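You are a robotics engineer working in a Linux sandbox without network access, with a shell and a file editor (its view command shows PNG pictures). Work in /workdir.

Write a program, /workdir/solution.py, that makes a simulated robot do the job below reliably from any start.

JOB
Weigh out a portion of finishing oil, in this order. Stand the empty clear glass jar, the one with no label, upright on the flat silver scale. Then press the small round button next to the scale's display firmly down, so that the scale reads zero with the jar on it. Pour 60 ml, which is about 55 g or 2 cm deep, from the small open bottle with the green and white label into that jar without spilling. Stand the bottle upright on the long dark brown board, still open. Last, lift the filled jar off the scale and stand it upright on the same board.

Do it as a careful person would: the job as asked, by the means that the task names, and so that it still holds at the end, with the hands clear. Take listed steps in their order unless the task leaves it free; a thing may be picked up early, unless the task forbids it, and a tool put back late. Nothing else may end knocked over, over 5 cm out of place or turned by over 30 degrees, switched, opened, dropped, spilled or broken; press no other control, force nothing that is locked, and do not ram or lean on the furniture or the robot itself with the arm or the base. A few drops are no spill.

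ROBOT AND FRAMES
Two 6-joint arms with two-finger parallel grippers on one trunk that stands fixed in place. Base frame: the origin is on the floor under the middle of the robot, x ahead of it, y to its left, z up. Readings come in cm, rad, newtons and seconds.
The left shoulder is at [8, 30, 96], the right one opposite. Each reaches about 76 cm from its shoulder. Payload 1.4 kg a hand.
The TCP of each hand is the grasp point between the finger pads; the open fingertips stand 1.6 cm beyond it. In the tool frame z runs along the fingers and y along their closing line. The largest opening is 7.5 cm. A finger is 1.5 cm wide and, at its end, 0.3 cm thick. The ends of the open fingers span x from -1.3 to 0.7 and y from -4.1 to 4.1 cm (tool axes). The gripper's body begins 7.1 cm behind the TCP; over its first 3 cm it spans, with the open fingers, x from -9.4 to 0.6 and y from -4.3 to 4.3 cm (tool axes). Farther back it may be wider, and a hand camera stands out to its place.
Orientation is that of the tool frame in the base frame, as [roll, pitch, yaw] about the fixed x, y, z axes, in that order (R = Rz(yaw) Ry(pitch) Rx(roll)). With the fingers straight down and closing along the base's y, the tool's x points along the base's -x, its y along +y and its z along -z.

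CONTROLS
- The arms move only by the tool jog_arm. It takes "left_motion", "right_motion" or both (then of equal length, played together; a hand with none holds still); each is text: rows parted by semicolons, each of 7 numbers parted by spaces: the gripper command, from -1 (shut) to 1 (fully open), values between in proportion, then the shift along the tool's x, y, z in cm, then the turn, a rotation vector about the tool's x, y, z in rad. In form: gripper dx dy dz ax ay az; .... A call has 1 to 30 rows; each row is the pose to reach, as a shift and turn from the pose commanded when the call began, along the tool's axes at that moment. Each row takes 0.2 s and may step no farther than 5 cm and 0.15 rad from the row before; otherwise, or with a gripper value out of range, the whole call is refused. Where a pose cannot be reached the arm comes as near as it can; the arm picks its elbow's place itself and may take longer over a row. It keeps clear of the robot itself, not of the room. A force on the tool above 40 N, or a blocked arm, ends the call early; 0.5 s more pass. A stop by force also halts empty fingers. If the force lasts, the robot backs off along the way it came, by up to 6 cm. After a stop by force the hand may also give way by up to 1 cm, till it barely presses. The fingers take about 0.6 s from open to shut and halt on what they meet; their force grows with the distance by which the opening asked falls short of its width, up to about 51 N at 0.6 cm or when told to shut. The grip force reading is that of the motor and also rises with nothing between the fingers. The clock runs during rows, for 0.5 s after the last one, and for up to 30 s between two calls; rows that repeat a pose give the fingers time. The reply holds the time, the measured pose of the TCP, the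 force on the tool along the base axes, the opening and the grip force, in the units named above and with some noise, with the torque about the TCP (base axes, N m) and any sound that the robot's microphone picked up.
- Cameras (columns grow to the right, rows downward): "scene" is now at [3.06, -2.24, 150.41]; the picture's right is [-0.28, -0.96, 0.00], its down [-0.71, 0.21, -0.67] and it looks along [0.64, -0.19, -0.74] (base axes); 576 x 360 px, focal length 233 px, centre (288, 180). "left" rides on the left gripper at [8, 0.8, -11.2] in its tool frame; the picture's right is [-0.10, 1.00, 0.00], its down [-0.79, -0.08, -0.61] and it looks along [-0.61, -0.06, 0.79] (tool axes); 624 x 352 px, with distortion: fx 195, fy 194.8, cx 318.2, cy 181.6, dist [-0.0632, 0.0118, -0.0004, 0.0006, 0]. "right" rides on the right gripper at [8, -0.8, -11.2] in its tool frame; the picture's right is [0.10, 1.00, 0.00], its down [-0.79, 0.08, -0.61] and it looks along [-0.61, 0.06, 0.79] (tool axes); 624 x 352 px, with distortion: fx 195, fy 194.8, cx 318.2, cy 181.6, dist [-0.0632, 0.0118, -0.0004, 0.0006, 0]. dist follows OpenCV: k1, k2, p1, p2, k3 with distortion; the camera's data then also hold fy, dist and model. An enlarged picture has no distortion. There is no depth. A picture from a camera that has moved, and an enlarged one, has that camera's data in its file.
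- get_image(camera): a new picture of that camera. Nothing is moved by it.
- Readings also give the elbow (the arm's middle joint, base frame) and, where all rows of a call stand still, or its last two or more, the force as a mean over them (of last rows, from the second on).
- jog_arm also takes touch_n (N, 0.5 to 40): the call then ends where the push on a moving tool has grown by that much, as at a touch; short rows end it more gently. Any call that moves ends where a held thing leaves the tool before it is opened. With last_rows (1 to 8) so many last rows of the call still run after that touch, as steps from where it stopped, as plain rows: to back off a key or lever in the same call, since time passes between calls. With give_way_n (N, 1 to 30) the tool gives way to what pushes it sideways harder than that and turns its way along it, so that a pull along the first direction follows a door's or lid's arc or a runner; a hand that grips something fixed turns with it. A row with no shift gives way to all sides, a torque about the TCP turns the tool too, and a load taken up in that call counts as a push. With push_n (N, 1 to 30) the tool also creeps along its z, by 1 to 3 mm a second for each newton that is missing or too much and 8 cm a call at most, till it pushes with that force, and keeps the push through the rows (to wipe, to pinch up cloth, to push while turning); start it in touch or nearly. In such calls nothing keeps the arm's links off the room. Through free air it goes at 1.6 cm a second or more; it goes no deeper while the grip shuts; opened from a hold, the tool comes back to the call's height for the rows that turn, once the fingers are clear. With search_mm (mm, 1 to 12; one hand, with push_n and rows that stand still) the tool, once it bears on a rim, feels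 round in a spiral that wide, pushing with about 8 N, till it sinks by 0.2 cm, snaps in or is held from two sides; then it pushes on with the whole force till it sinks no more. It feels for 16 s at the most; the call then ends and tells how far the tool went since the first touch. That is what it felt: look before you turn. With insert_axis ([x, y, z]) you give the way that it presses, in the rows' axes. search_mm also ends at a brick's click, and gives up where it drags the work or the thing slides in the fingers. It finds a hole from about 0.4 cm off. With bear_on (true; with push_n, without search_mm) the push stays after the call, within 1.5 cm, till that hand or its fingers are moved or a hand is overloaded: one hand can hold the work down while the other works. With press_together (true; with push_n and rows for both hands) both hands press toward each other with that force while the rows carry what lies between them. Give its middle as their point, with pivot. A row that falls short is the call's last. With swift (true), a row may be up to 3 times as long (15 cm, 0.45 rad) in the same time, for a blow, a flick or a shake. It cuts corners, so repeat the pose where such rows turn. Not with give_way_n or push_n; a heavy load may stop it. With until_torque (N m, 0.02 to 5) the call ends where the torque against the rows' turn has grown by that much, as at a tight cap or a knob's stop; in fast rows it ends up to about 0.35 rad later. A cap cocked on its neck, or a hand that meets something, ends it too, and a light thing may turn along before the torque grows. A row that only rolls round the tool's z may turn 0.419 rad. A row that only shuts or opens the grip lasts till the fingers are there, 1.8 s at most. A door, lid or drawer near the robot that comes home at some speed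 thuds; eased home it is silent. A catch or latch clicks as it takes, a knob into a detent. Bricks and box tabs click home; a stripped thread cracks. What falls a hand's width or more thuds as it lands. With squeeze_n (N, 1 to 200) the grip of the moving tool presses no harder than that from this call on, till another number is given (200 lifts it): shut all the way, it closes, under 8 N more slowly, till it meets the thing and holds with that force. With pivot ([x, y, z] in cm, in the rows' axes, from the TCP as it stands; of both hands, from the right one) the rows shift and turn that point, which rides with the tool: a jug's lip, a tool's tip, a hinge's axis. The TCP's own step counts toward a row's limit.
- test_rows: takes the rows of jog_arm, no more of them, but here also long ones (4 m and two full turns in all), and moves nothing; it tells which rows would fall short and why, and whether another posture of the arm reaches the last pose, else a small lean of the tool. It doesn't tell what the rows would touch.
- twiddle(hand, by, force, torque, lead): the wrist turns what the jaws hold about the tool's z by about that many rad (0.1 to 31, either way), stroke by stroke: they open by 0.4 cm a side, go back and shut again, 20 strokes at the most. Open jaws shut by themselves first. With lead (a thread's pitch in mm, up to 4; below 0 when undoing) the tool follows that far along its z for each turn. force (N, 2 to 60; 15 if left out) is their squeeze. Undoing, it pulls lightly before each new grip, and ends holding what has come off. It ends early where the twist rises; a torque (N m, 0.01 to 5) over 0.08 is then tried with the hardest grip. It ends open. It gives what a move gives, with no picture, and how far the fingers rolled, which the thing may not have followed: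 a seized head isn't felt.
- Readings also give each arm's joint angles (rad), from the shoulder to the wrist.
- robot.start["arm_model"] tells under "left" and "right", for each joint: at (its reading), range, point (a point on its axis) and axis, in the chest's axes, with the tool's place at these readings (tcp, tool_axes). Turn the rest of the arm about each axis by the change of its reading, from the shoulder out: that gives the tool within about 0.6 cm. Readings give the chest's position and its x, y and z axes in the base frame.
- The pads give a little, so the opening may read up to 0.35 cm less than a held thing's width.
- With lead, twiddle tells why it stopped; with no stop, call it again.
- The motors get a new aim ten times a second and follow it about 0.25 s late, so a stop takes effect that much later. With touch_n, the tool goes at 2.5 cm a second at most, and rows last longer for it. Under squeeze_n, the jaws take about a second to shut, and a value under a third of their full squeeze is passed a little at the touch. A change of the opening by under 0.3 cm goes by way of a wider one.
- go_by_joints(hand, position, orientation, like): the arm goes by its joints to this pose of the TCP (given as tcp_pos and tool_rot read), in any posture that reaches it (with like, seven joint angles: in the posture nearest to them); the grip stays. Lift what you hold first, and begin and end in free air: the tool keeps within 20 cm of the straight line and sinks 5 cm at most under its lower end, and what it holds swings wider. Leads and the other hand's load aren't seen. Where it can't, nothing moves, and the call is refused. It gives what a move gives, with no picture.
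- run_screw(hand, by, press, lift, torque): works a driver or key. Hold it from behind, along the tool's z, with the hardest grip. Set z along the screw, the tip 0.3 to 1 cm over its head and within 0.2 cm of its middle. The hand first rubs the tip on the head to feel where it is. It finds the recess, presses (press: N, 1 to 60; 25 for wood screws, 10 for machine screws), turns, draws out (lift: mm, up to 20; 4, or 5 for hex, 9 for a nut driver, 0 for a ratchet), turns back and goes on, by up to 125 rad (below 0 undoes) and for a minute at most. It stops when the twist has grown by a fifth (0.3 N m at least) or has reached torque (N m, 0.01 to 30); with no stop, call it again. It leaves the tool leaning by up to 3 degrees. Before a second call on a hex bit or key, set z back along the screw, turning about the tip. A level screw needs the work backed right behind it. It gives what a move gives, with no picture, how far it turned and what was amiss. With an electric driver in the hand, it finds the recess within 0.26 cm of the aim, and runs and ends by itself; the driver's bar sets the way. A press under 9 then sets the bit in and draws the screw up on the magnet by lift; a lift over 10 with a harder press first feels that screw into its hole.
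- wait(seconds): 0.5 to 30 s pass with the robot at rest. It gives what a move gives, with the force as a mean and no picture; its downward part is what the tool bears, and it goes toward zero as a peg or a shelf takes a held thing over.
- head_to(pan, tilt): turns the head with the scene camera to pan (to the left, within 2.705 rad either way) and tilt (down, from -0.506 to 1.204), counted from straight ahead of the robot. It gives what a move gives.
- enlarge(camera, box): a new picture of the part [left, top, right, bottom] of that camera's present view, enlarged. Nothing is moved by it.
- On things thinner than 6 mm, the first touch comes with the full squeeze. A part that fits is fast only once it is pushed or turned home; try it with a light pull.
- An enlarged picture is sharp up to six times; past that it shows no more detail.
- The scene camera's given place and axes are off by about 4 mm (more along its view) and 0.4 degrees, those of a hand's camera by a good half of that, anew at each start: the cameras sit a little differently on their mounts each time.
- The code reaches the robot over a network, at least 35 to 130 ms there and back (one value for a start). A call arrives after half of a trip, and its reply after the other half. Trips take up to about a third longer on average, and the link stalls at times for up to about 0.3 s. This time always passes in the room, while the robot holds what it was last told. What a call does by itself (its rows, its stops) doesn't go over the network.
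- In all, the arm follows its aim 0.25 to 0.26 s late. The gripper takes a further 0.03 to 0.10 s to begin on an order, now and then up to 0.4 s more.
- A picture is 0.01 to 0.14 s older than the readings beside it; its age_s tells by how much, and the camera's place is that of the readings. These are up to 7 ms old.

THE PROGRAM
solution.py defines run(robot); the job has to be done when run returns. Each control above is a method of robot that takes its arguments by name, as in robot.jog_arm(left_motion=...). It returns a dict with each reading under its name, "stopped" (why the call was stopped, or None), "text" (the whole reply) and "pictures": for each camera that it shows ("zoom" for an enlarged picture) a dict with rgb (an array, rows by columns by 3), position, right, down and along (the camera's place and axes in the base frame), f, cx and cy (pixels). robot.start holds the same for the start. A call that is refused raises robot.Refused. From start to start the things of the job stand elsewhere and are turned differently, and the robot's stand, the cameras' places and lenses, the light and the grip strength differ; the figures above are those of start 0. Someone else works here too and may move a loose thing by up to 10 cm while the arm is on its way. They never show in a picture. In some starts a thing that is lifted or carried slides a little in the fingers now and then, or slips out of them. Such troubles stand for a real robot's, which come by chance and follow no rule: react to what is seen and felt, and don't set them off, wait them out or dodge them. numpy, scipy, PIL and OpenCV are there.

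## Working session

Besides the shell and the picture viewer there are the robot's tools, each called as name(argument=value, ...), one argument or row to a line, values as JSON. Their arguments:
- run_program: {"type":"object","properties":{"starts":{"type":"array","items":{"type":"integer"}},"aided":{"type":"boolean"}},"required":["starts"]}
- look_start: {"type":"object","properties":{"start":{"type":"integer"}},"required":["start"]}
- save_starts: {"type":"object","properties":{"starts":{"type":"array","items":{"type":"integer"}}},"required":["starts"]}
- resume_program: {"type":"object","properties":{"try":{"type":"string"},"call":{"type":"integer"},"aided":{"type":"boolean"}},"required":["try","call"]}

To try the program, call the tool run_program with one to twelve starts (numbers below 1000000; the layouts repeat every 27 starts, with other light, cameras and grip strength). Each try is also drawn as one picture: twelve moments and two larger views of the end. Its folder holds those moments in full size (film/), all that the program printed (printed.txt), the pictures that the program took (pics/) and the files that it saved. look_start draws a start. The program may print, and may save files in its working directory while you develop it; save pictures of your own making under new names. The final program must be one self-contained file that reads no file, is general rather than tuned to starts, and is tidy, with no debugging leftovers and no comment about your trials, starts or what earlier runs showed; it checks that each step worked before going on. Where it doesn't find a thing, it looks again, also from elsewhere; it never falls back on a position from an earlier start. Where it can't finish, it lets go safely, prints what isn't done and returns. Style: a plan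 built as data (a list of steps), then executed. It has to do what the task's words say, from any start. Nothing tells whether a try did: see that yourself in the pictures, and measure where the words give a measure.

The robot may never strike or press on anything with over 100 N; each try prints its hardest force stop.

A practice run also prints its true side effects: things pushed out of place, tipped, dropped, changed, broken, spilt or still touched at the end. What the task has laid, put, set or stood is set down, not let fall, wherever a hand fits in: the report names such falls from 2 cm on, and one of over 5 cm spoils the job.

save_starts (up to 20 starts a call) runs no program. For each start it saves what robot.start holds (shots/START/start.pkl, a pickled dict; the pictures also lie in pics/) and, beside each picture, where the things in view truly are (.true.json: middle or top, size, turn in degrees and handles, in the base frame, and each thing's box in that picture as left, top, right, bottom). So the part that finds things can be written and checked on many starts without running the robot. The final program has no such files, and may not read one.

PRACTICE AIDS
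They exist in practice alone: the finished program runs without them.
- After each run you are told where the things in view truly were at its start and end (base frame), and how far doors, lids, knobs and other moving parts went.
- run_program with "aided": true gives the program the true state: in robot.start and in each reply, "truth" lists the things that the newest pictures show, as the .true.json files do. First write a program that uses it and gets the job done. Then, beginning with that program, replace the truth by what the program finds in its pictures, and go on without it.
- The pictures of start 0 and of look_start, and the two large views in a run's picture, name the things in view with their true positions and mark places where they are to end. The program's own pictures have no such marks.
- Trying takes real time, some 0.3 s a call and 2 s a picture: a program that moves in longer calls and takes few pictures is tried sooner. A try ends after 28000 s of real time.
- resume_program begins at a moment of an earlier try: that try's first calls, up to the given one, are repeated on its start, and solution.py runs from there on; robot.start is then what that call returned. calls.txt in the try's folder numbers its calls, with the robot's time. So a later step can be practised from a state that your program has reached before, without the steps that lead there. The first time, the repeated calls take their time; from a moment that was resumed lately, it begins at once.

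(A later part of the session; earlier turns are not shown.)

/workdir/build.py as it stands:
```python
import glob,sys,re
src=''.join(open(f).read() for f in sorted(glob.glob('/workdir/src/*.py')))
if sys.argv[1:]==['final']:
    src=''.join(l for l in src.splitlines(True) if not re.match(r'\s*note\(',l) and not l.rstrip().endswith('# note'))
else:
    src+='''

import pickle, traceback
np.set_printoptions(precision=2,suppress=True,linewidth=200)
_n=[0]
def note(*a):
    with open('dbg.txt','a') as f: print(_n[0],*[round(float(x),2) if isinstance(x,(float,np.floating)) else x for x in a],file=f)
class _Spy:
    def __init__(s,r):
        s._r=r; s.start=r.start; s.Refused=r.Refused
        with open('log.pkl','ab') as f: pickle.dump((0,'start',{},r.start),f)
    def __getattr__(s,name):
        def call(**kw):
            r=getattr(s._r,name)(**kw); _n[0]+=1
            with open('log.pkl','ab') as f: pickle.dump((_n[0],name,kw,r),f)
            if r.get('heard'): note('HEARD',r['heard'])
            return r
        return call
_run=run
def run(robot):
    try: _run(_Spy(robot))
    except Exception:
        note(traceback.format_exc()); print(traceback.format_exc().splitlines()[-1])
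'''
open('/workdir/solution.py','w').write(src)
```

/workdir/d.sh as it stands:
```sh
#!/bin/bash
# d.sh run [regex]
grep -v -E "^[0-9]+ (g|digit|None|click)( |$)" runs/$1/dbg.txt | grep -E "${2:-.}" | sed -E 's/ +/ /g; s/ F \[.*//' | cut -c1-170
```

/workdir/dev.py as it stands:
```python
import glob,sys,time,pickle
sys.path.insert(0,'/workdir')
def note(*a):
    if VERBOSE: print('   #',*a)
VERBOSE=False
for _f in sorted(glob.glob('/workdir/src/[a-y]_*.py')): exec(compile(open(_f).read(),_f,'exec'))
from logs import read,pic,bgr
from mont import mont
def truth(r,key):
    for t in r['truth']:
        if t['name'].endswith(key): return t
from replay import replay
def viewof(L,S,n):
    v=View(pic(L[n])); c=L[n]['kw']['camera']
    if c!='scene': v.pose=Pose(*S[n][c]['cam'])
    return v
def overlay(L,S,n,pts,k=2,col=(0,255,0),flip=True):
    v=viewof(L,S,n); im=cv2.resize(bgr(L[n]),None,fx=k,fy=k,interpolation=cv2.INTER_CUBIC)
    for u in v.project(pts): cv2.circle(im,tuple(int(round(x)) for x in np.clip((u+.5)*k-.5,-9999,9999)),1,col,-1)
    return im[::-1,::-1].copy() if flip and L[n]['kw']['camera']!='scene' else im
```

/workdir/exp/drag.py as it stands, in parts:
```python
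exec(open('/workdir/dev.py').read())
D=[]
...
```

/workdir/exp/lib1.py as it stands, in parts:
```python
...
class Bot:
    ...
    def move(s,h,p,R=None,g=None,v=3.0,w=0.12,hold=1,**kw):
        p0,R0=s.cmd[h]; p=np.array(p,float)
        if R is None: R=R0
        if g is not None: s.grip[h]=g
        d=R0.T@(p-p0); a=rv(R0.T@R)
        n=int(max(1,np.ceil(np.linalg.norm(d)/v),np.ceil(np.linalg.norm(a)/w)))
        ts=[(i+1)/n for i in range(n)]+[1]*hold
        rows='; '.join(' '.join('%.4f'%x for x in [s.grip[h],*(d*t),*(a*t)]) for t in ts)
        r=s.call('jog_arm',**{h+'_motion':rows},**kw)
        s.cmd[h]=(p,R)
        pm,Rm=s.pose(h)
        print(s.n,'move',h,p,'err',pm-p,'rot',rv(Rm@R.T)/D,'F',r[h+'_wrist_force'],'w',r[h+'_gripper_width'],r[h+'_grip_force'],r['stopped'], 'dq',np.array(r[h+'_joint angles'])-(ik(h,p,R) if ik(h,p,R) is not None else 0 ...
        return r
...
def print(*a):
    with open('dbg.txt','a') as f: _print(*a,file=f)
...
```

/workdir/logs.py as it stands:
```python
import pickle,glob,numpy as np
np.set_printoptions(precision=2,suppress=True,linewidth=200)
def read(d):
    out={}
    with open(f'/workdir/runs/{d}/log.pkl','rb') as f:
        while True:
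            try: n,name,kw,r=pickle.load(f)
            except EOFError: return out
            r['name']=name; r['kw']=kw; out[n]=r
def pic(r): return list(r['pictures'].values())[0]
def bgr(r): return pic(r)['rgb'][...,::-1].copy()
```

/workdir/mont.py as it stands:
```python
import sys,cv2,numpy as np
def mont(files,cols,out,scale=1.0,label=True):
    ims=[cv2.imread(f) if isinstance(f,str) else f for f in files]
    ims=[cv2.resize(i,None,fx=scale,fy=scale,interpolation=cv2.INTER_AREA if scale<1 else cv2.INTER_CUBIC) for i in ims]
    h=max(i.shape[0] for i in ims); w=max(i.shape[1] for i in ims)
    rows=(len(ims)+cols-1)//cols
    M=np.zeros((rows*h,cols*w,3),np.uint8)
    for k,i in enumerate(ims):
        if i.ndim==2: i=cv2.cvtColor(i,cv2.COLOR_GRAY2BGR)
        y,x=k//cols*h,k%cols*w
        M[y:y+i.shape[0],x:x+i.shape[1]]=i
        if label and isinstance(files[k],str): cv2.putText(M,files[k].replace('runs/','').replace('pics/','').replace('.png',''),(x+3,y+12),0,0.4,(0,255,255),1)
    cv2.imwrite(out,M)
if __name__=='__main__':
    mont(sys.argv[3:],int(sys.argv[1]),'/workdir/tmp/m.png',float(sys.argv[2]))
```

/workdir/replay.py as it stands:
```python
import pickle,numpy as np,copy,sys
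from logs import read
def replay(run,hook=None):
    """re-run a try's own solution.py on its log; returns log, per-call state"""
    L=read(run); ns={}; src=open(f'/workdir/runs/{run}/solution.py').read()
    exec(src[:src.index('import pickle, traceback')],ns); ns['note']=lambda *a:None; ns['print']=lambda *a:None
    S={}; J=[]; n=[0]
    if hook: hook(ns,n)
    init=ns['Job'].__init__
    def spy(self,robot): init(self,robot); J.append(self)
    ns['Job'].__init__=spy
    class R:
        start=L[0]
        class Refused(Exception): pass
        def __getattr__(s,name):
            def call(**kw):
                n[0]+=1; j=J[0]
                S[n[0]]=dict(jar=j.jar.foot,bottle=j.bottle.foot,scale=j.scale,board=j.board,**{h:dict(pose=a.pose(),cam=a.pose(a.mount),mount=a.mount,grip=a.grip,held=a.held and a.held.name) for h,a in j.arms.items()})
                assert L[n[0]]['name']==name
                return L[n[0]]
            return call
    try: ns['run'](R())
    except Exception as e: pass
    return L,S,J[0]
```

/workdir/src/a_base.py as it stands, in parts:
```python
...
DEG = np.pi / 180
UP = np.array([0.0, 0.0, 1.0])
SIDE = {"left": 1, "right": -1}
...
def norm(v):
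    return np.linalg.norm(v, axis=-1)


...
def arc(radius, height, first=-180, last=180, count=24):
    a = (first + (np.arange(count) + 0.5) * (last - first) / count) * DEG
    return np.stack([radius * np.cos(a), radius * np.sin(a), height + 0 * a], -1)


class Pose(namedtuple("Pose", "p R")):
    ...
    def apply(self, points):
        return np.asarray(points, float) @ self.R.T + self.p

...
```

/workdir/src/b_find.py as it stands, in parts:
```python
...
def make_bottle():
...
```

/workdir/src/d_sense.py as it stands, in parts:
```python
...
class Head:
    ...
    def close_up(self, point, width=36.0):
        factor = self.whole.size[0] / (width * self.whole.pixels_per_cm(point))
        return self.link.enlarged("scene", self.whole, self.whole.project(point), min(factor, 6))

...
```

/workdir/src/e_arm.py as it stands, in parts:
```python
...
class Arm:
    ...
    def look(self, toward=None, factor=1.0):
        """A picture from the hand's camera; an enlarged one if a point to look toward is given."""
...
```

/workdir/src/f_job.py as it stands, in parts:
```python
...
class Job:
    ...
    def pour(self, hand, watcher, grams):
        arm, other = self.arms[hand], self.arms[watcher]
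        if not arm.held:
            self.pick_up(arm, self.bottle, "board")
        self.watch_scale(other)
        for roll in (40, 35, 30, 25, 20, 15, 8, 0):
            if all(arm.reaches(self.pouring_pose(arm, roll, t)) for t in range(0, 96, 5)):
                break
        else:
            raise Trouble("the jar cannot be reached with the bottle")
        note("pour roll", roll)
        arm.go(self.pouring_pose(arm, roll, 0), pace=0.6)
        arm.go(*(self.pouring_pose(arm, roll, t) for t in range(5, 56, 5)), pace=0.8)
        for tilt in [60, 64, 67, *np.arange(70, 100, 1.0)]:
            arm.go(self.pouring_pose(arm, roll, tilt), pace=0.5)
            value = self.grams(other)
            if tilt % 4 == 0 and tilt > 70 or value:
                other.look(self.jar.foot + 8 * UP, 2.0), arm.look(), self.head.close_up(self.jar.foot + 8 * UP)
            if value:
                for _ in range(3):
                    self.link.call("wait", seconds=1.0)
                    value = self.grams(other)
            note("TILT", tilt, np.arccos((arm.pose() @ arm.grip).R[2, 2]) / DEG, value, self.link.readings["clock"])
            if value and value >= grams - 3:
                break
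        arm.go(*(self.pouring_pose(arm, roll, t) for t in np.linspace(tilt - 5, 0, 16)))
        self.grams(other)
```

View /workdir/tmp/m.png

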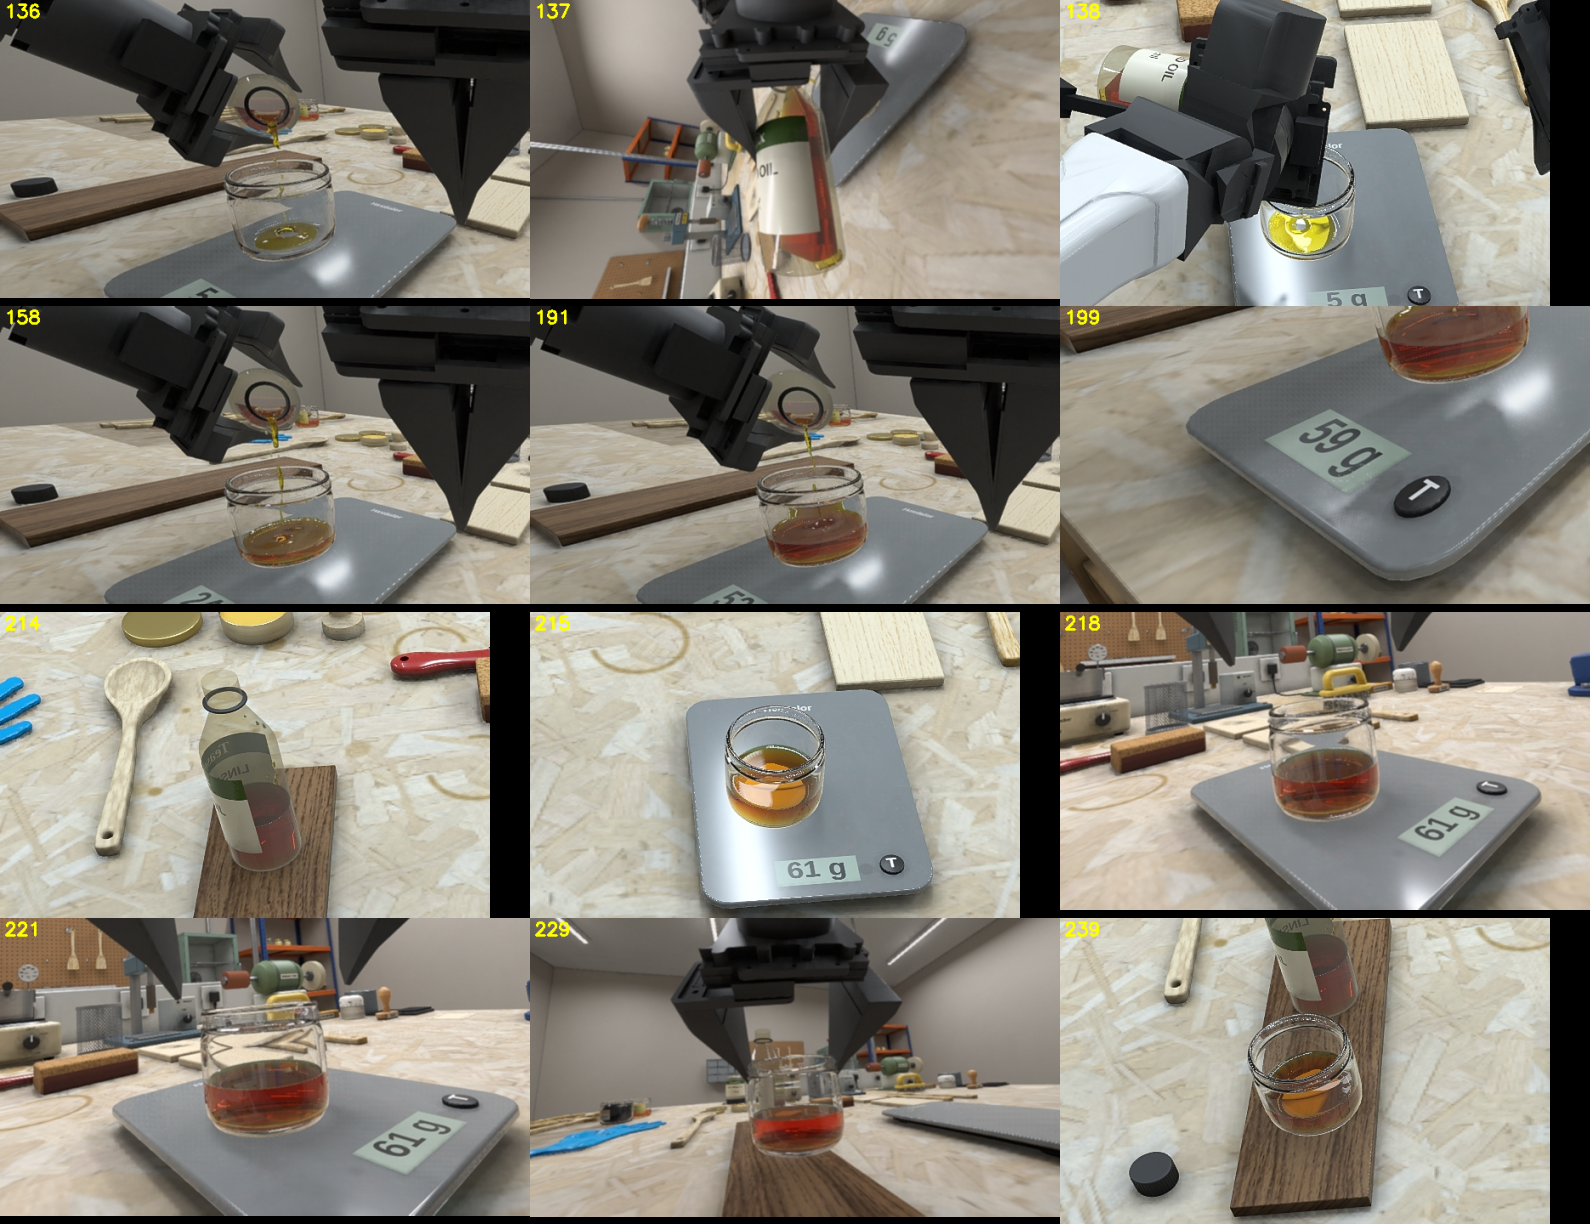

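```bash
cd /workdir && cat > exp/inhand.py <<'E'
exec(open('/workdir/dev.py').read())
for run in sys.argv[1:]:
    L,S,J=replay(run); last=None; print(run)
    for n in range(1,max(S)):
        for h in SIDE:
            s=S[n+1][h]
            if not s['held']: continue
            t=truth(L[n],s['held'])
            if not t: continue
            B=Pose(*s['pose'])@Pose(*s['grip']); c=B.apply([0,0,t['size'][2]/2]); d=(np.array(t['centre'])-c)
            v=np.r_[d,(t.get('tilt',0)-np.arccos(min(1,B.R[2,2]))/DEG)/10]
            if last is None or last[0]!=(h,s['held']) or np.abs(v-last[1]).max()>0.3:
                print('  ',n,L[n]['name'][:4],h,s['held'],d,'tilt',t.get('tilt',0),round(np.arccos(min(1,B.R[2,2]))/DEG),L[n].get(h+'_gripper_width'),L[n].get(h+'_grip_force'),L[n]['stopped'] or ''); last=((h,s['held']),v)
E
python3 exp/inhand.py 010_start0
cp src/f_job.py tmp/f_job_keep.py
python3 - <<'E'
p='/workdir/src/f_job.py'; s=open(p).read()
s=s.replace("[60, 64, 67, *np.arange(70, 100, 1.0)]","[64, 72]")
s=s.replace("other.look(self.jar.foot + 8 * UP, 2.0), arm.look(), self.head.close_up(self.jar.foot + 8 * UP)","other.look(self.jar.foot + 8 * UP, 3.0), arm.look()")
open(p,'w').write(s)
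E
python3 build.py; cp tmp/f_job_keep.py src/f_job.py
```

```text
010_start0
   42 jog_ right jar [ 0.16 -0.02  0.  ] tilt 0 0 7.1 49.6 
   85 jog_ left bottle [-0.11  0.43  0.  ] tilt 0 0 5.42 49.7 
   89 jog_ left bottle [-0.09  0.74  0.02] tilt 1 0 5.42 49.5 
   90 jog_ left bottle [0.02 0.41 0.15] tilt 55 55 5.42 49.5 
   204 jog_ left bottle [-0.09  0.72  0.03] tilt 0 0 5.41 49.1 
   225 jog_ left jar [-0.22  0.15  0.  ] tilt 0 0 7.01 48.0 
```

run_program(
  starts=[1,2,3,4,5,6,7,8],
  aided=true,
)

```text
start 1: the program ran to its end; ended at 200 s after 135 calls; force stops 0; side effects: none; picture: runs/011_start1/film.png
truly, at the start (base frame, cm): clean spare jar middle [59.5, -41.5, 91.2], turned 1.0 degrees; bench scale pan top [63.3, -16.0, 89.8], turned -90.0 degrees; bench scale tare button middle [52.9, -21.5, 89.9], slid to -0.0 (shut 0.0, open 0.2); linseed oil bottle middle [68.8, -1.2, 95.9], turned 116.0 degrees; walnut board middle [74.0, 12.6, 88.6], turned -12.0 degrees; lid middle [55.0, 24.0, 88.8], turned -90.0 degrees; vice screw bar middle [41.5, -80.0, 92.6], turned to 0.0 degrees (shut 0.0, open 200.0); scoop drawer middle [66.6, 24.8, 72.3], slid to 0.0 (shut 0.0, open 33.0); vice jaw middle [49.0, -80.0, 95.0], slid to 0.0 (shut 0.0, open 8.0); wax drawer middle [66.6, -62.7, 72.3], slid to 0.0 (shut 0.0, open 33.0)
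truly, at the end (base frame, cm): clean spare jar middle [63.5, 14.5, 92.4], turned 62.0 degrees; bench scale pan top [63.3, -16.0, 89.8], turned -90.0 degrees; linseed oil bottle middle [73.0, 12.3, 97.1], turned 128.0 degrees; walnut board middle [74.0, 12.6, 88.6], turned -12.0 degrees; vice screw bar middle [41.5, -80.0, 92.6], turned to 0.0 degrees (shut 0.0, open 200.0); vice jaw middle [49.0, -80.0, 95.0], slid to 0.0 (shut 0.0, open 8.0); lid middle [55.0, 24.0, 88.8], turned -90.0 degrees
truly, parts that move: bench scale tare button slides from 0 (shut) to 2 (open) mm: -0 at the start, -0 to 2 on the way, -0 at the end; vice screw bar turns from 0 (shut) to 200 (open) degrees: 0 at the start, 0 to 0 on the way, 0 at the end; scoop drawer slides from 0 (shut) to 330 (open) mm: 0 at the start, 0 to 0 on the way, 0 at the end; vice jaw slides from 0 (shut) to 80 (open) mm: 0 at the start, 0 to 0 on the way, 0 at the end; wax drawer slides from 0 (shut) to 330 (open) mm: 0 at the start, 0 to 0 on the way, 0 at the end; spoon drawer slides from 0 (shut) to 330 (open) mm: 0 at the start, 0 to 0 on the way, 0 at the end; abrasives drawer slides from 0 (shut) to 330 (open) mm: 0 at the start, 0 to 0 on the way, 0 at the end

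start 2: the program ran to its end; ended at 197 s after 132 calls; force stops 0; side effects: none; picture: runs/011_start2/film.png
truly, at the start (base frame, cm): clean spare jar middle [59.1, -22.0, 91.2], turned -119.0 degrees; bench scale pan top [58.3, -6.0, 89.8], turned -90.0 degrees; bench scale tare button middle [47.9, -11.5, 89.9], slid to -0.0 (shut 0.0, open 0.2); linseed oil bottle middle [53.8, 7.4, 95.9], turned -176.0 degrees; walnut board middle [66.2, 20.5, 88.6], turned 178.0 degrees; lid middle [50.0, 34.0, 88.8], turned -90.0 degrees; scoop drawer middle [61.6, 34.8, 72.3], slid to 0.0 (shut 0.0, open 33.0); bench scale middle [56.5, -6.0, 88.9], turned -90.0 degrees; abrasives drawer middle [61.6, -12.7, 72.3], slid to 0.0 (shut 0.0, open 33.0); wax drawer middle [61.6, -52.7, 72.3], slid to 0.0 (shut 0.0, open 33.0); bare ash butter board middle [76.5, -15.5, 88.6], turned 0.0 degrees; vice screw bar middle [36.5, -70.0, 92.6], turned to 0.0 degrees (shut 0.0, open 200.0); vice jaw middle [44.0, -70.0, 95.0], slid to 0.0 (shut 0.0, open 8.0); finished stirring paddle middle [83.0, -27.1, 88.6], turned 0.0 degrees
truly, at the end (base frame, cm): clean spare jar middle [60.0, 20.2, 92.4], turned -80.0 degrees; bench scale pan top [58.3, -6.0, 89.8], turned -90.0 degrees; linseed oil bottle middle [72.1, 19.8, 97.1], turned -159.0 degrees; walnut board middle [66.2, 20.5, 88.6], turned 178.0 degrees; vice jaw middle [44.0, -70.0, 95.0], slid to 0.0 (shut 0.0, open 8.0); vice screw bar middle [36.5, -70.0, 92.6], turned to 0.0 degrees (shut 0.0, open 200.0); lid middle [50.0, 34.0, 88.8], turned -90.0 degrees; pasteboard care card middle [70.5, -70.0, 88.0], turned -86.0 degrees
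truly, parts that move: bench scale tare button slides from 0 (shut) to 2 (open) mm: -0 at the start, -0 to 2 on the way, -0 at the end; scoop drawer slides from 0 (shut) to 330 (open) mm: 0 at the start, 0 to 0 on the way, 0 at the end; abrasives drawer slides from 0 (shut) to 330 (open) mm: 0 at the start, 0 to 0 on the way, 0 at the end; wax drawer slides from 0 (shut) to 330 (open) mm: 0 at the start, 0 to 0 on the way, 0 at the end; vice screw bar turns from 0 (shut) to 200 (open) degrees: 0 at the start, 0 to 0 on the way, 0 at the end; vice jaw slides from 0 (shut) to 80 (open) mm: 0 at the start, 0 to 0 on the way, 0 at the end; spoon drawer slides from 0 (shut) to 330 (open) mm: 0 at the start, 0 to 0 on the way, 0 at the end; dial turns from 0 (shut) to 355 (open) degrees: 0 at the start, 0 to 0 on the way, 0 at the end

start 3: the program ran to its end; ended at 208 s after 136 calls; force stops 0; side effects: none; picture: runs/011_start3/film.png
truly, at the start (base frame, cm): clean spare jar middle [44.8, -29.4, 91.2], turned -103.0 degrees; bench scale pan top [53.3, -6.0, 89.8], turned -90.0 degrees; bench scale tare button middle [42.9, -11.5, 89.9], slid to -0.0 (shut 0.0, open 0.2); linseed oil bottle middle [60.3, 9.5, 95.9], turned 103.0 degrees; walnut board middle [53.8, 23.6, 88.6], turned -174.0 degrees; scoop drawer middle [56.6, 34.8, 72.3], slid to 0.0 (shut 0.0, open 33.0); bench scale middle [51.5, -6.0, 88.9], turned -90.0 degrees; abrasives drawer middle [56.6, -12.7, 72.3], slid to 0.0 (shut 0.0, open 33.0); wax drawer middle [56.6, -52.7, 72.3], slid to 0.0 (shut 0.0, open 33.0); bare ash butter board middle [71.5, -15.5, 88.6], turned 0.0 degrees
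truly, at the end (base frame, cm): clean spare jar middle [48.2, 22.5, 92.4], turned -52.0 degrees; bench scale pan top [53.3, -6.0, 89.8], turned -90.0 degrees; bench scale tare button middle [42.9, -11.5, 89.9], slid to -0.0 (shut 0.0, open 0.2); linseed oil bottle middle [59.9, 23.8, 97.1], turned 117.0 degrees; walnut board middle [53.8, 23.6, 88.6], turned -174.0 degrees; vice jaw middle [39.0, -70.0, 95.0], slid to 0.0 (shut 0.0, open 8.0); vice screw bar middle [31.5, -70.0, 92.6], turned to 0.0 degrees (shut 0.0, open 200.0); lid middle [45.0, 34.0, 88.8], turned -90.0 degrees; pasteboard care card middle [65.5, -70.0, 88.0], turned -86.0 degrees; wax drawer middle [56.6, -52.7, 72.3], slid to 0.0 (shut 0.0, open 33.0); scoop drawer middle [56.6, 34.8, 72.3], slid to 0.0 (shut 0.0, open 33.0)
truly, parts that move: bench scale tare button slides from 0 (shut) to 2 (open) mm: -0 at the start, -0 to 2 on the way, -0 at the end; scoop drawer slides from 0 (shut) to 330 (open) mm: 0 at the start, 0 to 0 on the way, 0 at the end; abrasives drawer slides from 0 (shut) to 330 (open) mm: 0 at the start, 0 to 0 on the way, 0 at the end; wax drawer slides from 0 (shut) to 330 (open) mm: 0 at the start, 0 to 0 on the way, 0 at the end; vice jaw slides from 0 (shut) to 80 (open) mm: 0 at the start, 0 to 0 on the way, 0 at the end; vice screw bar turns from 0 (shut) to 200 (open) degrees: 0 at the start, 0 to 0 on the way, 0 at the end; spoon drawer slides from 0 (shut) to 330 (open) mm: 0 at the start, 0 to 0 on the way, 0 at the end; dial turns from 0 (shut) to 355 (open) degrees: 0 at the start, 0 to 0 on the way, 0 at the end

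start 4: the program ran to its end; ended at 216 s after 148 calls; force stops 0; side effects: none; picture: runs/011_start4/film.png
truly, at the start (base frame, cm): clean spare jar middle [46.3, -21.4, 91.2], turned -150.0 degrees; bench scale pan top [53.3, -6.0, 89.8], turned -90.0 degrees; bench scale tare button middle [42.9, -11.5, 89.9], slid to -0.0 (shut 0.0, open 0.2); linseed oil bottle middle [48.5, 12.4, 95.9], turned 124.0 degrees; walnut board middle [57.0, 23.0, 88.6], turned 0.0 degrees; scoop drawer middle [56.6, 34.8, 72.3], slid to 0.0 (shut 0.0, open 33.0); bench scale middle [51.5, -6.0, 88.9], turned -90.0 degrees; abrasives drawer middle [56.6, -12.7, 72.3], slid to 0.0 (shut 0.0, open 33.0); wax drawer middle [56.6, -52.7, 72.3], slid to 0.0 (shut 0.0, open 33.0); bare ash butter board middle [71.5, -15.5, 88.6], turned 0.0 degrees
truly, at the end (base frame, cm): clean spare jar middle [49.0, 22.9, 92.4], turned -111.0 degrees; bench scale pan top [53.3, -6.0, 89.8], turned -90.0 degrees; linseed oil bottle middle [61.6, 22.8, 97.1], turned 134.0 degrees; walnut board middle [57.0, 23.0, 88.6], turned 0.0 degrees; vice jaw middle [39.0, -70.0, 95.0], slid to 0.0 (shut 0.0, open 8.0); vice screw bar middle [31.5, -70.0, 92.6], turned to 0.0 degrees (shut 0.0, open 200.0); lid middle [45.0, 34.0, 88.8], turned -90.0 degrees; pasteboard care card middle [65.5, -70.0, 88.0], turned -86.0 degrees; wax drawer middle [56.6, -52.7, 72.3], slid to 0.0 (shut 0.0, open 33.0)
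truly, parts that move: bench scale tare button slides from 0 (shut) to 2 (open) mm: -0 at the start, -0 to 2 on the way, -0 at the end; scoop drawer slides from 0 (shut) to 330 (open) mm: 0 at the start, 0 to 0 on the way, 0 at the end; abrasives drawer slides from 0 (shut) to 330 (open) mm: 0 at the start, 0 to 0 on the way, 0 at the end; wax drawer slides from 0 (shut) to 330 (open) mm: 0 at the start, 0 to 0 on the way, 0 at the end; vice jaw slides from 0 (shut) to 80 (open) mm: 0 at the start, 0 to 0 on the way, 0 at the end; vice screw bar turns from 0 (shut) to 200 (open) degrees: 0 at the start, 0 to 0 on the way, 0 at the end; spoon drawer slides from 0 (shut) to 330 (open) mm: 0 at the start, 0 to 0 on the way, 0 at the end; dial turns from 0 (shut) to 355 (open) degrees: 0 at the start, 0 to 0 on the way, 0 at the end

start 5: the program ran to its end; ended at 165 s after 124 calls; force stops 0; side effects: none; picture: runs/011_start5/film.png
truly, at the start (base frame, cm): clean spare jar middle [60.1, -38.1, 91.2], turned 10.0 degrees; bench scale pan top [63.3, -11.0, 89.8], turned -90.0 degrees; bench scale tare button middle [52.9, -16.5, 89.9], slid to -0.0 (shut 0.0, open 0.2); linseed oil bottle middle [62.3, 2.7, 95.9], turned -94.0 degrees; walnut board middle [66.8, 17.0, 88.6], turned 8.0 degrees; lid middle [55.0, 29.0, 88.8], turned -90.0 degrees; vice screw bar middle [41.5, -75.0, 92.6], turned to 0.0 degrees (shut 0.0, open 200.0); vice jaw middle [49.0, -75.0, 95.0], slid to 0.0 (shut 0.0, open 8.0); scoop drawer middle [66.6, 29.8, 72.3], slid to 0.0 (shut 0.0, open 33.0); wax drawer middle [66.6, -57.7, 72.3], slid to 0.0 (shut 0.0, open 33.0)
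truly, at the end (base frame, cm): clean spare jar middle [67.1, -10.1, 93.0], turned 38.0 degrees; bench scale pan top [63.3, -11.0, 89.8], turned -90.0 degrees; linseed oil bottle middle [72.2, 17.5, 97.1], turned -79.0 degrees; walnut board middle [66.8, 17.0, 88.6], turned 8.0 degrees; vice screw bar middle [41.5, -75.0, 92.6], turned to 0.0 degrees (shut 0.0, open 200.0); vice jaw middle [49.0, -75.0, 95.0], slid to 0.0 (shut 0.0, open 8.0); lid middle [55.0, 29.0, 88.8], turned -90.0 degrees
truly, parts that move: bench scale tare button slides from 0 (shut) to 2 (open) mm: -0 at the start, -0 to 2 on the way, -0 at the end; vice screw bar turns from 0 (shut) to 200 (open) degrees: 0 at the start, 0 to 0 on the way, 0 at the end; vice jaw slides from 0 (shut) to 80 (open) mm: 0 at the start, 0 to 0 on the way, 0 at the end; scoop drawer slides from 0 (shut) to 330 (open) mm: 0 at the start, 0 to 0 on the way, 0 at the end; wax drawer slides from 0 (shut) to 330 (open) mm: 0 at the start, 0 to 0 on the way, 0 at the end; spoon drawer slides from 0 (shut) to 330 (open) mm: 0 at the start, 0 to 0 on the way, 0 at the end; abrasives drawer slides from 0 (shut) to 330 (open) mm: 0 at the start, 0 to 0 on the way, 0 at the end

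start 6: the program ran to its end; ended at 238 s after 159 calls; force stops 0; side effects: none; picture: runs/011_start6/film.png
truly, at the start (base frame, cm): clean spare jar middle [51.1, -31.1, 91.2], turned -59.0 degrees; bench scale pan top [58.3, -11.0, 89.8], turned -90.0 degrees; linseed oil bottle middle [50.1, 4.2, 95.9], turned 126.0 degrees; walnut board middle [56.8, 15.7, 88.6], turned 178.0 degrees; lid middle [50.0, 29.0, 88.8], turned -90.0 degrees; scoop drawer middle [61.6, 29.8, 72.3], slid to 0.0 (shut 0.0, open 33.0); bench scale middle [56.5, -11.0, 88.9], turned -90.0 degrees; abrasives drawer middle [61.6, -17.7, 72.3], slid to 0.0 (shut 0.0, open 33.0); wax drawer middle [61.6, -57.7, 72.3], slid to 0.0 (shut 0.0, open 33.0)
truly, at the end (base frame, cm): clean spare jar middle [52.2, 15.5, 92.4], turned -23.0 degrees; bench scale pan top [58.3, -11.0, 89.8], turned -90.0 degrees; bench scale tare button middle [47.9, -16.5, 89.9], slid to -0.0 (shut 0.0, open 0.2); linseed oil bottle middle [62.5, 15.4, 97.1], turned 146.0 degrees; walnut board middle [56.8, 15.7, 88.6], turned 178.0 degrees; vice jaw middle [44.0, -75.0, 95.0], slid to 0.0 (shut 0.0, open 8.0); vice screw bar middle [36.5, -75.0, 92.6], turned to 0.0 degrees (shut 0.0, open 200.0); lid middle [50.0, 29.0, 88.8], turned -90.0 degrees
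truly, parts that move: scoop drawer slides from 0 (shut) to 330 (open) mm: 0 at the start, 0 to 0 on the way, 0 at the end; abrasives drawer slides from 0 (shut) to 330 (open) mm: 0 at the start, 0 to 0 on the way, 0 at the end; wax drawer slides from 0 (shut) to 330 (open) mm: 0 at the start, 0 to 0 on the way, 0 at the end; vice jaw slides from 0 (shut) to 80 (open) mm: 0 at the start, 0 to 0 on the way, 0 at the end; vice screw bar turns from 0 (shut) to 200 (open) degrees: 0 at the start, 0 to 0 on the way, 0 at the end; bench scale tare button slides from 0 (shut) to 2 (open) mm: -0 at the start, -0 to 2 on the way, -0 at the end; spoon drawer slides from 0 (shut) to 330 (open) mm: 0 at the start, 0 to 0 on the way, 0 at the end

start 7: the program ran to its end; ended at 201 s after 129 calls; force stops 0; side effects: none; picture: runs/011_start7/film.png
truly, at the start (base frame, cm): clean spare jar middle [62.8, -31.1, 91.2], turned 98.0 degrees; bench scale pan top [58.3, -6.0, 89.8], turned -90.0 degrees; bench scale tare button middle [47.9, -11.5, 89.9], slid to -0.0 (shut 0.0, open 0.2); linseed oil bottle middle [65.5, 10.0, 95.9], turned -61.0 degrees; walnut board middle [57.6, 21.7, 88.6], turned 3.0 degrees; lid middle [50.0, 34.0, 88.8], turned -90.0 degrees; bench scale middle [56.5, -6.0, 88.9], turned -90.0 degrees; abrasives drawer middle [61.6, -12.7, 72.3], slid to 0.0 (shut 0.0, open 33.0); scoop drawer middle [61.6, 34.8, 72.3], slid to 0.0 (shut 0.0, open 33.0); wax drawer middle [61.6, -52.7, 72.3], slid to 0.0 (shut 0.0, open 33.0); bare ash butter board middle [76.5, -15.5, 88.6], turned 0.0 degrees; vice screw bar middle [36.5, -70.0, 92.6], turned to 0.0 degrees (shut 0.0, open 200.0); vice jaw middle [44.0, -70.0, 95.0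], slid to 0.0 (shut 0.0, open 8.0); finished stirring paddle middle [83.0, -27.1, 88.6], turned 0.0 degrees
truly, at the end (base frame, cm): clean spare jar middle [52.4, 20.8, 92.4], turned 139.0 degrees; bench scale pan top [58.3, -6.0, 89.8], turned -90.0 degrees; bench scale tare button middle [47.9, -11.5, 89.9], slid to -0.0 (shut 0.0, open 0.2); linseed oil bottle middle [64.0, 21.7, 97.1], turned -52.0 degrees; walnut board middle [57.6, 21.7, 88.6], turned 3.0 degrees; vice jaw middle [44.0, -70.0, 95.0], slid to 0.0 (shut 0.0, open 8.0); vice screw bar middle [36.5, -70.0, 92.6], turned to 0.0 degrees (shut 0.0, open 200.0); lid middle [50.0, 34.0, 88.8], turned -90.0 degrees
truly, parts that move: bench scale tare button slides from 0 (shut) to 2 (open) mm: -0 at the start, -0 to 2 on the way, -0 at the end; abrasives drawer slides from 0 (shut) to 330 (open) mm: 0 at the start, 0 to 0 on the way, 0 at the end; scoop drawer slides from 0 (shut) to 330 (open) mm: 0 at the start, 0 to 0 on the way, 0 at the end; wax drawer slides from 0 (shut) to 330 (open) mm: 0 at the start, 0 to 0 on the way, 0 at the end; vice screw bar turns from 0 (shut) to 200 (open) degrees: 0 at the start, 0 to 0 on the way, 0 at the end; vice jaw slides from 0 (shut) to 80 (open) mm: 0 at the start, 0 to 0 on the way, 0 at the end; spoon drawer slides from 0 (shut) to 330 (open) mm: 0 at the start, 0 to 0 on the way, 0 at the end; dial turns from 0 (shut) to 355 (open) degrees: 0 at the start, 0 to 0 on the way, 0 at the end

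start 8: the program ran to its end; ended at 233 s after 153 calls; force stops 0; side effects: none; picture: runs/011_start8/film.png
truly, at the start (base frame, cm): clean spare jar middle [62.3, -26.2, 91.2], turned -105.0 degrees; bench scale pan top [58.3, -11.0, 89.8], turned -90.0 degrees; linseed oil bottle middle [63.0, 2.8, 95.9], turned -130.0 degrees; walnut board middle [67.9, 19.2, 88.6], turned -176.0 degrees; lid middle [50.0, 29.0, 88.8], turned -90.0 degrees; bench scale middle [56.5, -11.0, 88.9], turned -90.0 degrees; scoop drawer middle [61.6, 29.8, 72.3], slid to 0.0 (shut 0.0, open 33.0); abrasives drawer middle [61.6, -17.7, 72.3], slid to 0.0 (shut 0.0, open 33.0); bare ash butter board middle [76.5, -20.5, 88.6], turned 0.0 degrees; wax drawer middle [61.6, -57.7, 72.3], slid to 0.0 (shut 0.0, open 33.0); finished stirring paddle middle [83.0, -32.1, 88.6], turned 0.0 degrees
truly, at the end (base frame, cm): clean spare jar middle [61.8, 18.5, 92.4], turned -63.0 degrees; bench scale pan top [58.3, -11.0, 89.8], turned -90.0 degrees; linseed oil bottle middle [73.4, 19.3, 97.1], turned -114.0 degrees; walnut board middle [67.9, 19.2, 88.6], turned -176.0 degrees; vice jaw middle [44.0, -75.0, 95.0], slid to 0.0 (shut 0.0, open 8.0); vice screw bar middle [36.5, -75.0, 92.6], turned to 0.0 degrees (shut 0.0, open 200.0); lid middle [50.0, 29.0, 88.8], turned -90.0 degrees
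truly, parts that move: scoop drawer slides from 0 (shut) to 330 (open) mm: 0 at the start, 0 to 0 on the way, 0 at the end; abrasives drawer slides from 0 (shut) to 330 (open) mm: 0 at the start, 0 to 0 on the way, 0 at the end; wax drawer slides from 0 (shut) to 330 (open) mm: 0 at the start, 0 to 0 on the way, 0 at the end; vice jaw slides from 0 (shut) to 80 (open) mm: 0 at the start, 0 to 0 on the way, 0 at the end; vice screw bar turns from 0 (shut) to 200 (open) degrees: 0 at the start, 0 to 0 on the way, 0 at the end; bench scale tare button slides from 0 (shut) to 2 (open) mm: -0 at the start, -0 to 2 on the way, -0 at the end; spoon drawer slides from 0 (shut) to 330 (open) mm: 0 at the start, 0 to 0 on the way, 0 at the end
```

```bash
cd /workdir; for s in 1 2 3 4 5 6 7 8; do echo "== $s"; bash d.sh 011_start$s "TROU|Err|seen|stands|roll|grams [1-9N]|button 0|HEARD [^c]" | tr '\n' ';' ; echo; bash d.sh 011_start$s "search" | awk '{printf "%s%s:%s ",$1,substr($3,1,1),$NF}'; echo; done; python3 exp/inhand.py 011_start{1,2,3,4,5,6,7,8} | sed -E 's/ +/ /g'
```

```text
== 1
31 seen [0.19 0.13 0. ];34 seen [0.08 0.05 0. ];52 stands [ 62.11 -13.88 89.8 ] [0.03 0.03 0. ];55 grams 135 78.5;56 button 0.78;70 seen [ 0.61 -0.23 0. ];73 seen [1.28 0.05 0. ];81 pour roll 20;103 stands [74.7 12.5 89.2] [-0.51 0.18 0. ];107 seen [ 1.25 -0.23 0. ];110 seen [0.99 0.59 0. ];135 stands [64.87 14.67 89.2 ] [0.27 0.27 0. ];
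11j:0.35 11b:0.57 28j:0.42 31j:0.52 34j:0.61 52j:0.41 67b:0.54 70b:0.65 73b:0.46 103b:0.47 104j:0.41 107j:0.39 110j:0.42 135j:0.44 
== 2
31 seen [-0.03 -0.03 0. ];34 seen [ 0.02 -0.06 0. ];54 stands [58.41 -5.64 89.8 ] [-0.03 -0.09 0. ];57 grams 135 81.7;58 button 0.84;71 seen [ 0.48 -0.17 0. ];74 seen [-0.2 -0.06 0. ];83 pour roll 40;105 stands [71.92 20.16 89.2 ] [ 0. -0.27 0. ];109 seen [0.06 0.08 0. ];112 seen [ 0.25 -0.05 0. ];132 stands [60.25 20.72 89.2 ] [ 0.21 -0.18 0. ];
11j:0.41 11b:0.44 28j:0.48 31j:0.55 34j:0.57 54j:0.49 68b:0.4 71b:0.58 74b:0.5 105b:0.48 106j:0.48 109j:0.33 112j:0.37 132j:0.34 
== 3
31 seen [-0.12 0. 0. ];34 seen [-0.12 0.06 0. ];57 stands [54.17 -5.58 89.8 ] [ 0.21 -0.15 0. ];60 grams 135 89.8;61 button 0.83;74 seen [ 0.63 -1.02 0. ];77 seen [-0.46 0.02 0. ];89 pour roll 40;111 stands [60.55 24.28 89.2 ] [ 0.3 -0.21 0. ];115 seen [0.09 0.14 0. ];118 seen [0.25 0.07 0. ];136 stands [48.97 23.19 89.2 ] [0.48 0.06 0. ];
11j:0.42 11b:0.63 28j:0.48 31j:0.47 34j:0.51 57j:0.5 71b:0.58 74b:0.45 77b:0.54 111b:0.56 112j:0.5 115j:0.34 118j:0.39 136j:0.41 
== 4
31 seen [0.06 0.02 0. ];34 seen [ 0.05 -0.07 0. ];40 TROUBLE the right arm was stopped: stopped in row 8 (right hand): the held thing left the tool; the commanded pose is now the measured one;50 seen [ 0.12 -0.02 0. ];53 seen [-0.03 -0.15 0. ];71 stands [54.57 -6.18 89.8 ] [-0.09 0. 0. ];74 grams 135 104.3;75 button 0.78;88 seen [-0.71 -1.68 0. ];91 seen [-0.92 -1.37 0. ];98 pour roll 40;120 stands [62.82 22.75 89.2 ] [-1.68 0.15 0. ];124 seen [ 0.06 -0.18 0. ];127 seen [0.16 0.08 0. ];148 stands [50.26 22.87 89.2 ] [-0.21 0.3 0. ];
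11j:0.47 11b:0.51 28j:0.52 31j:0.5 34j:0.56 47j:0.55 50j:0.53 53j:0.56 71j:0.6 85b:0.47 88b:0.46 91b:0.37 120b:0.5 121j:0.61 124j:0.46 127j:0.51 148j:0.5 
== 5
31 seen [-0.02 0.15 0. ];34 seen [-0.02 -0.09 0. ];52 stands [61.16 -8.94 89.8 ] [-0.12 0.06 0. ];55 grams 135 82.4;56 button 0.8;70 seen [ 0.27 -0.07 0. ];73 seen [0.83 0.07 0. ];83 pour roll 35;106 stands [72.54 17.22 89.2 ] [-0.54 -0.03 0. ];113 TROUBLE the jar cannot be reached;116 TROUBLE the jar cannot be reached;119 TROUBLE the jar cannot be reached;122 TROUBLE the jar cannot be reached;
11j:0.44 11b:0.58 28j:0.46 31j:0.47 34j:0.48 52j:0.5 67b:0.58 70b:0.69 73b:0.52 106b:0.6 107j:0.24 113j:0.47 116j:0.52 119j:0.52 122j:0.52 
== 6
31 seen [-0. 0.18 0. ];34 seen [-0. 0.24 0. ];47 TROUBLE the right arm was stopped: stopped in row 8 (right hand): the held thing left the tool; the commanded pose is now the measured one;57 seen [-0.06 0.03 0. ];60 seen [-0.15 0.03 0. ];76 stands [ 59.18 -10.24 89.8 ] [ 0.06 -0.27 0. ];79 grams 135 115.1;80 button 0.85;95 seen [ 0.89 -0.36 0. ];98 seen [ 1.38 -0.26 0. ];106 pour roll 35;129 stands [62.98 16.19 89.2 ] [-0.75 0.15 0. ];133 seen [ 0.02 -0.02 0. ];136 seen [ 0.13 -0.28 0. ];159 stands [53.07 16.24 89.2 ] [ 1.29 -0.42 0. ];
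11j:0.32 11b:0.48 28j:0.39 31j:0.49 34j:0.53 54j:0.39 57j:0.46 60j:0.52 76j:0.43 92b:0.44 95b:0.67 98b:0.53 129b:0.47 130j:0.42 133j:0.54 136j:0.58 159j:0.36 
== 7
31 seen [-0.12 -0.03 0. ];34 seen [-0.03 -0.09 0. ];52 stands [59.63 -4.87 89.8 ] [-0.24 0.15 0. ];55 grams 135 83.6;56 button 0.83;69 seen [ 0.1 -0.5 0. ];72 seen [ 0.04 -0.43 0. ];81 pour roll 40;103 stands [64.67 22.36 89.2 ] [-0.03 -0.03 0. ];107 seen [-0.03 0.05 0. ];110 seen [ 0.11 -0.28 0. ];129 stands [53.13 21.5 89.2 ] [ 0.42 -0.15 0. ];
11j:0.5 11b:0.48 28j:0.53 31j:0.47 34j:0.48 52j:0.5 66b:0.47 69b:0.53 72b:0.62 103b:0.57 104j:0.51 107j:0.45 110j:0.52 129j:0.45 
== 8
31 seen [-0.11 0.16 0. ];34 seen [0.09 0.05 0. ];51 stands [ 58.59 -10.74 89.8 ] [-0.09 -0.24 0. ];54 grams 135 78.5;55 button 0.85;69 seen [ 0.28 -0.1 0. ];72 seen [0.28 0.03 0. ];80 pour roll 35;102 stands [73.13 19.42 89.2 ] [-0.33 -0.12 0. ];106 seen [-0.05 -0.04 0. ];109 seen [0.09 0.18 0. ];122 TROUBLE the left arm was stopped: stopped in row 6 (left hand): the held thing left the tool; the commanded pose is now the measured one;132 seen [-0.07 -0.01 0. ];135 seen [ 0.06 -0.07 0. ];153 stands [62.01 18.75 89.2 ] [0.3 0. 0. ];
11j:0.41 11b:0.58 28j:0.46 31j:0.45 34j:0.45 51j:0.48 66b:0.58 69b:0.75 72b:0.62 102b:0.6 103j:0.48 106j:0.42 109j:0.48 129j:0.47 132j:0.41 135j:0.47 153j:0.42 
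011_start1
 38 jog_ right jar [-1.34 0.73 -0. ] tilt 0 0 7.1 57.4 
 41 jog_ right jar [-1.45 0.16 0.03] tilt 1 0 7.1 56.9 
 78 jog_ left bottle [-2.19 0.4 0. ] tilt 0 0 5.27 59.0 
 92 jog_ left bottle [-2.27 -0.15 -0.02] tilt 1 1 5.27 58.4 
 121 jog_ left jar [-1.34 0.16 0. ] tilt 0 0 7.04 58.3 
 131 jog_ left jar [-1.03 0.08 0.23] tilt 2 1 7.04 58.2 
011_start2
 41 jog_ right jar [ 0.18 -0.08 0. ] tilt 0 0 6.99 58.1 
 44 jog_ right jar [ 0.24 -0.38 -0.08] tilt 1 1 6.99 58.3 
 80 jog_ left bottle [ 0.21 -0.28 0. ] tilt 0 0 5.44 57.9 
 94 jog_ left bottle [ 0.18 -0.61 -0.13] tilt 1 1 5.44 58.9 
 118 jog_ left jar [ 0.01 -0.35 0. ] tilt 0 0 7.06 59.1 
 123 jog_ left jar [-0.07 -0.66 0.09] tilt 1 0 7.06 59.1 
011_start3
 44 jog_ right jar [ 0.06 -0.31 0. ] tilt 0 0 6.95 57.8 
 86 jog_ left bottle [-0.37 -0.51 0. ] tilt 0 0 5.44 56.8 
 122 jog_ left jar [-0.34 -0.53 -0. ] tilt 0 0 7.12 57.2 
011_start4
 38 jog_ right jar [-0.97 0.8 0. ] tilt 0 0 7.04 49.6 
 40 jog_ right jar [-1.89 0.69 -4.45] tilt 0 1 0.0 35.9 stopped in row 8 (right hand): the held thing left the tool; the commanded pose is now the measured one
 58 jog_ right jar [-0.93 0.84 0. ] tilt 0 0 7.06 49.8 
 61 jog_ right jar [-1. 0.4 -0.18] tilt 1 0 7.06 50.1 
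 95 jog_ left bottle [-2.74 0.71 0. ] tilt 1 0 5.16 49.3 
 100 jog_ left bottle [-1.99 1.55 0.55] tilt 56 55 5.16 49.2 
 103 jog_ left bottle [-1.83 1.3 0.95] tilt 73 72 5.16 49.2 
 107 jog_ left bottle [-2.7 1.1 -0.15] tilt 1 1 5.14 47.2 
 109 jog_ left bottle [-2.94 0.06 -0.09] tilt 0 0 5.14 46.6 
 135 jog_ left jar [-1.19 0.36 0. ] tilt 0 0 7.04 50.1 
 140 jog_ left jar [-1.3 0.17 0.32] tilt 0 0 6.96 47.6 
 141 jog_ left jar [-1.46 0.44 -0.16] tilt 1 0 6.94 44.3 
011_start5
 39 jog_ right jar [-0.49 0.32 0. ] tilt 0 0 7.08 58.3 
 80 jog_ left bottle [-1. 0.25 0. ] tilt 0 0 5.32 57.8 
 82 jog_ left bottle [-0.93 0.55 -0.05] tilt 2 2 5.32 58.2 
 85 jog_ left bottle [-0.78 0.32 0.33] tilt 55 55 5.32 58.3 
 92 jog_ left bottle [-0.96 0.35 -0.09] tilt 1 1 5.32 57.9 
011_start6
 45 jog_ right jar [-0.3 -0.92 0. ] tilt 0 0 7.05 47.8 
 47 jog_ right jar [-0.47 -1.79 -4.02] tilt 0 1 0.0 34.2 stopped in row 8 (right hand): the held thing left the tool; the commanded pose is now the measured one
 65 jog_ right jar [-0.33 -0.95 0. ] tilt 0 0 7.04 48.4 
 68 jog_ right jar [-0.32 -1.11 -0.65] tilt 1 1 6.93 42.3 
 103 jog_ left bottle [-1. -0.27 0. ] tilt 0 0 5.31 48.5 
 107 jog_ left bottle [-1.31 -0.38 0.04] tilt 0 0 5.26 46.1 
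 108 jog_ left bottle [-1.09 0.05 0.46] tilt 54 55 5.26 45.5 
 115 jog_ left bottle [-1.31 -0.25 -0.09] tilt 0 1 5.26 46.5 
 117 jog_ left bottle [-1.35 -0.69 -0.07] tilt 1 0 5.26 46.5 
 145 jog_ left jar [ 0.01 -1.33 0. ] tilt 0 0 7.08 48.0 
 148 jog_ left jar [ 0.32 -1.31 -0.04] tilt 1 1 7.08 48.6 
011_start7
 38 jog_ right jar [-1.21 -0.72 -0. ] tilt 0 0 7.02 53.9 
 78 jog_ left bottle [-0.95 -0.54 -0. ] tilt 1 0 5.33 54.0 
 115 jog_ left jar [-0.72 -1.06 0. ] tilt 0 0 7.01 53.2 
 118 jog_ left jar [-0.36 -0.8 0.19] tilt 1 1 7.01 53.0 
011_start8
 38 jog_ right jar [ 0.09 -0.32 0. ] tilt 0 0 7.05 53.9 
 77 jog_ left bottle [-0.16 -0.35 0. ] tilt 1 0 5.36 54.9 
 120 jog_ left jar [-0.13 -0.2 0. ] tilt 0 0 6.98 54.5 
 122 jog_ left jar [-0.25 -0.33 -2.96] tilt 0 1 0.01 43.4 stopped in row 6 (left hand): the held thing left the tool; the commanded pose is now the measured one
 139 jog_ left jar [ 0.06 -0.3 -0. ] tilt 0 0 6.94 53.5 
```

```bash
cd /workdir && cat > exp/moves.py <<'E'
exec(open('/workdir/dev.py').read())
for run in sys.argv[1:]:
    L,S,J=replay(run); last={}
    for n in range(1,max(S)):
        for t in L[n].get('truth',[]):
            if 'centre' not in t: continue
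            c=np.array(t['centre']); k=t['name']
            held=any(S[m][h]['held'] and k.endswith(S[m][h]['held']) for h in SIDE for m in (n,))
            if k in last and not held and last[k][0]>=n-30 and norm(c-last[k][1])>0.25:
                print(run,n,L[n]['name'],[x[:-7] for x in L[n]['kw'] if 'motion' in x],k,last[k][1],'->',c,'since',last[k][0],'L',S[n+1]['left']['pose'].p.round(),'R',S[n+1]['right']['pose'].p.round())
            last[k]=(n,c)
E
python3 exp/moves.py 011_start{1,2,3,4,5,6,7,8} | sed -E 's/ +/ /g'
cat > /tmp/a.py <<'E'
exec(open('/workdir/dev.py').read())
ims=[];b=make_bottle()
for s,ns in ((1,(70,73)),(3,(74,77)),(4,(88,91)),(6,(95,98))):
    L,S,J=replay(f'011_start{s}')
    for n in ns: ims.append(overlay(L,S,n,S[n]['bottle']+np.r_[arc(1.42,14.05),arc(2.8,0),arc(2.8,7.65),arc(1.2,15.8)],1))
mont(ims,2,'tmp/m.png',1.1)
E
python3 /tmp/a.py
```

```text
011_start1 118 jog_arm ['left'] clean spare jar [ 60.7 -13.8 93. ] -> [ 61.3 -13.9 93. ] since 117 L [ 62. -14. 96.] R [ 37. -52. 110.]
011_start5 53 jog_arm ['right'] clean spare jar [60.6 -8.8 93. ] -> [ 67.1 -10.1 93. ] since 52 L [ 37. 52. 110.] R [ 53. -17. 99.]
011_start6 143 jog_arm ['left'] clean spare jar [ 58.8 -11. 93. ] -> [ 59.2 -11.7 93. ] since 142 L [ 59. -10. 96.] R [ 37. -52. 110.]
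011_start7 113 jog_arm ['left'] clean spare jar [58.6 -5.6 93. ] -> [58.9 -6. 93. ] since 112 L [59. -5. 96.] R [ 37. -52. 110.]
```

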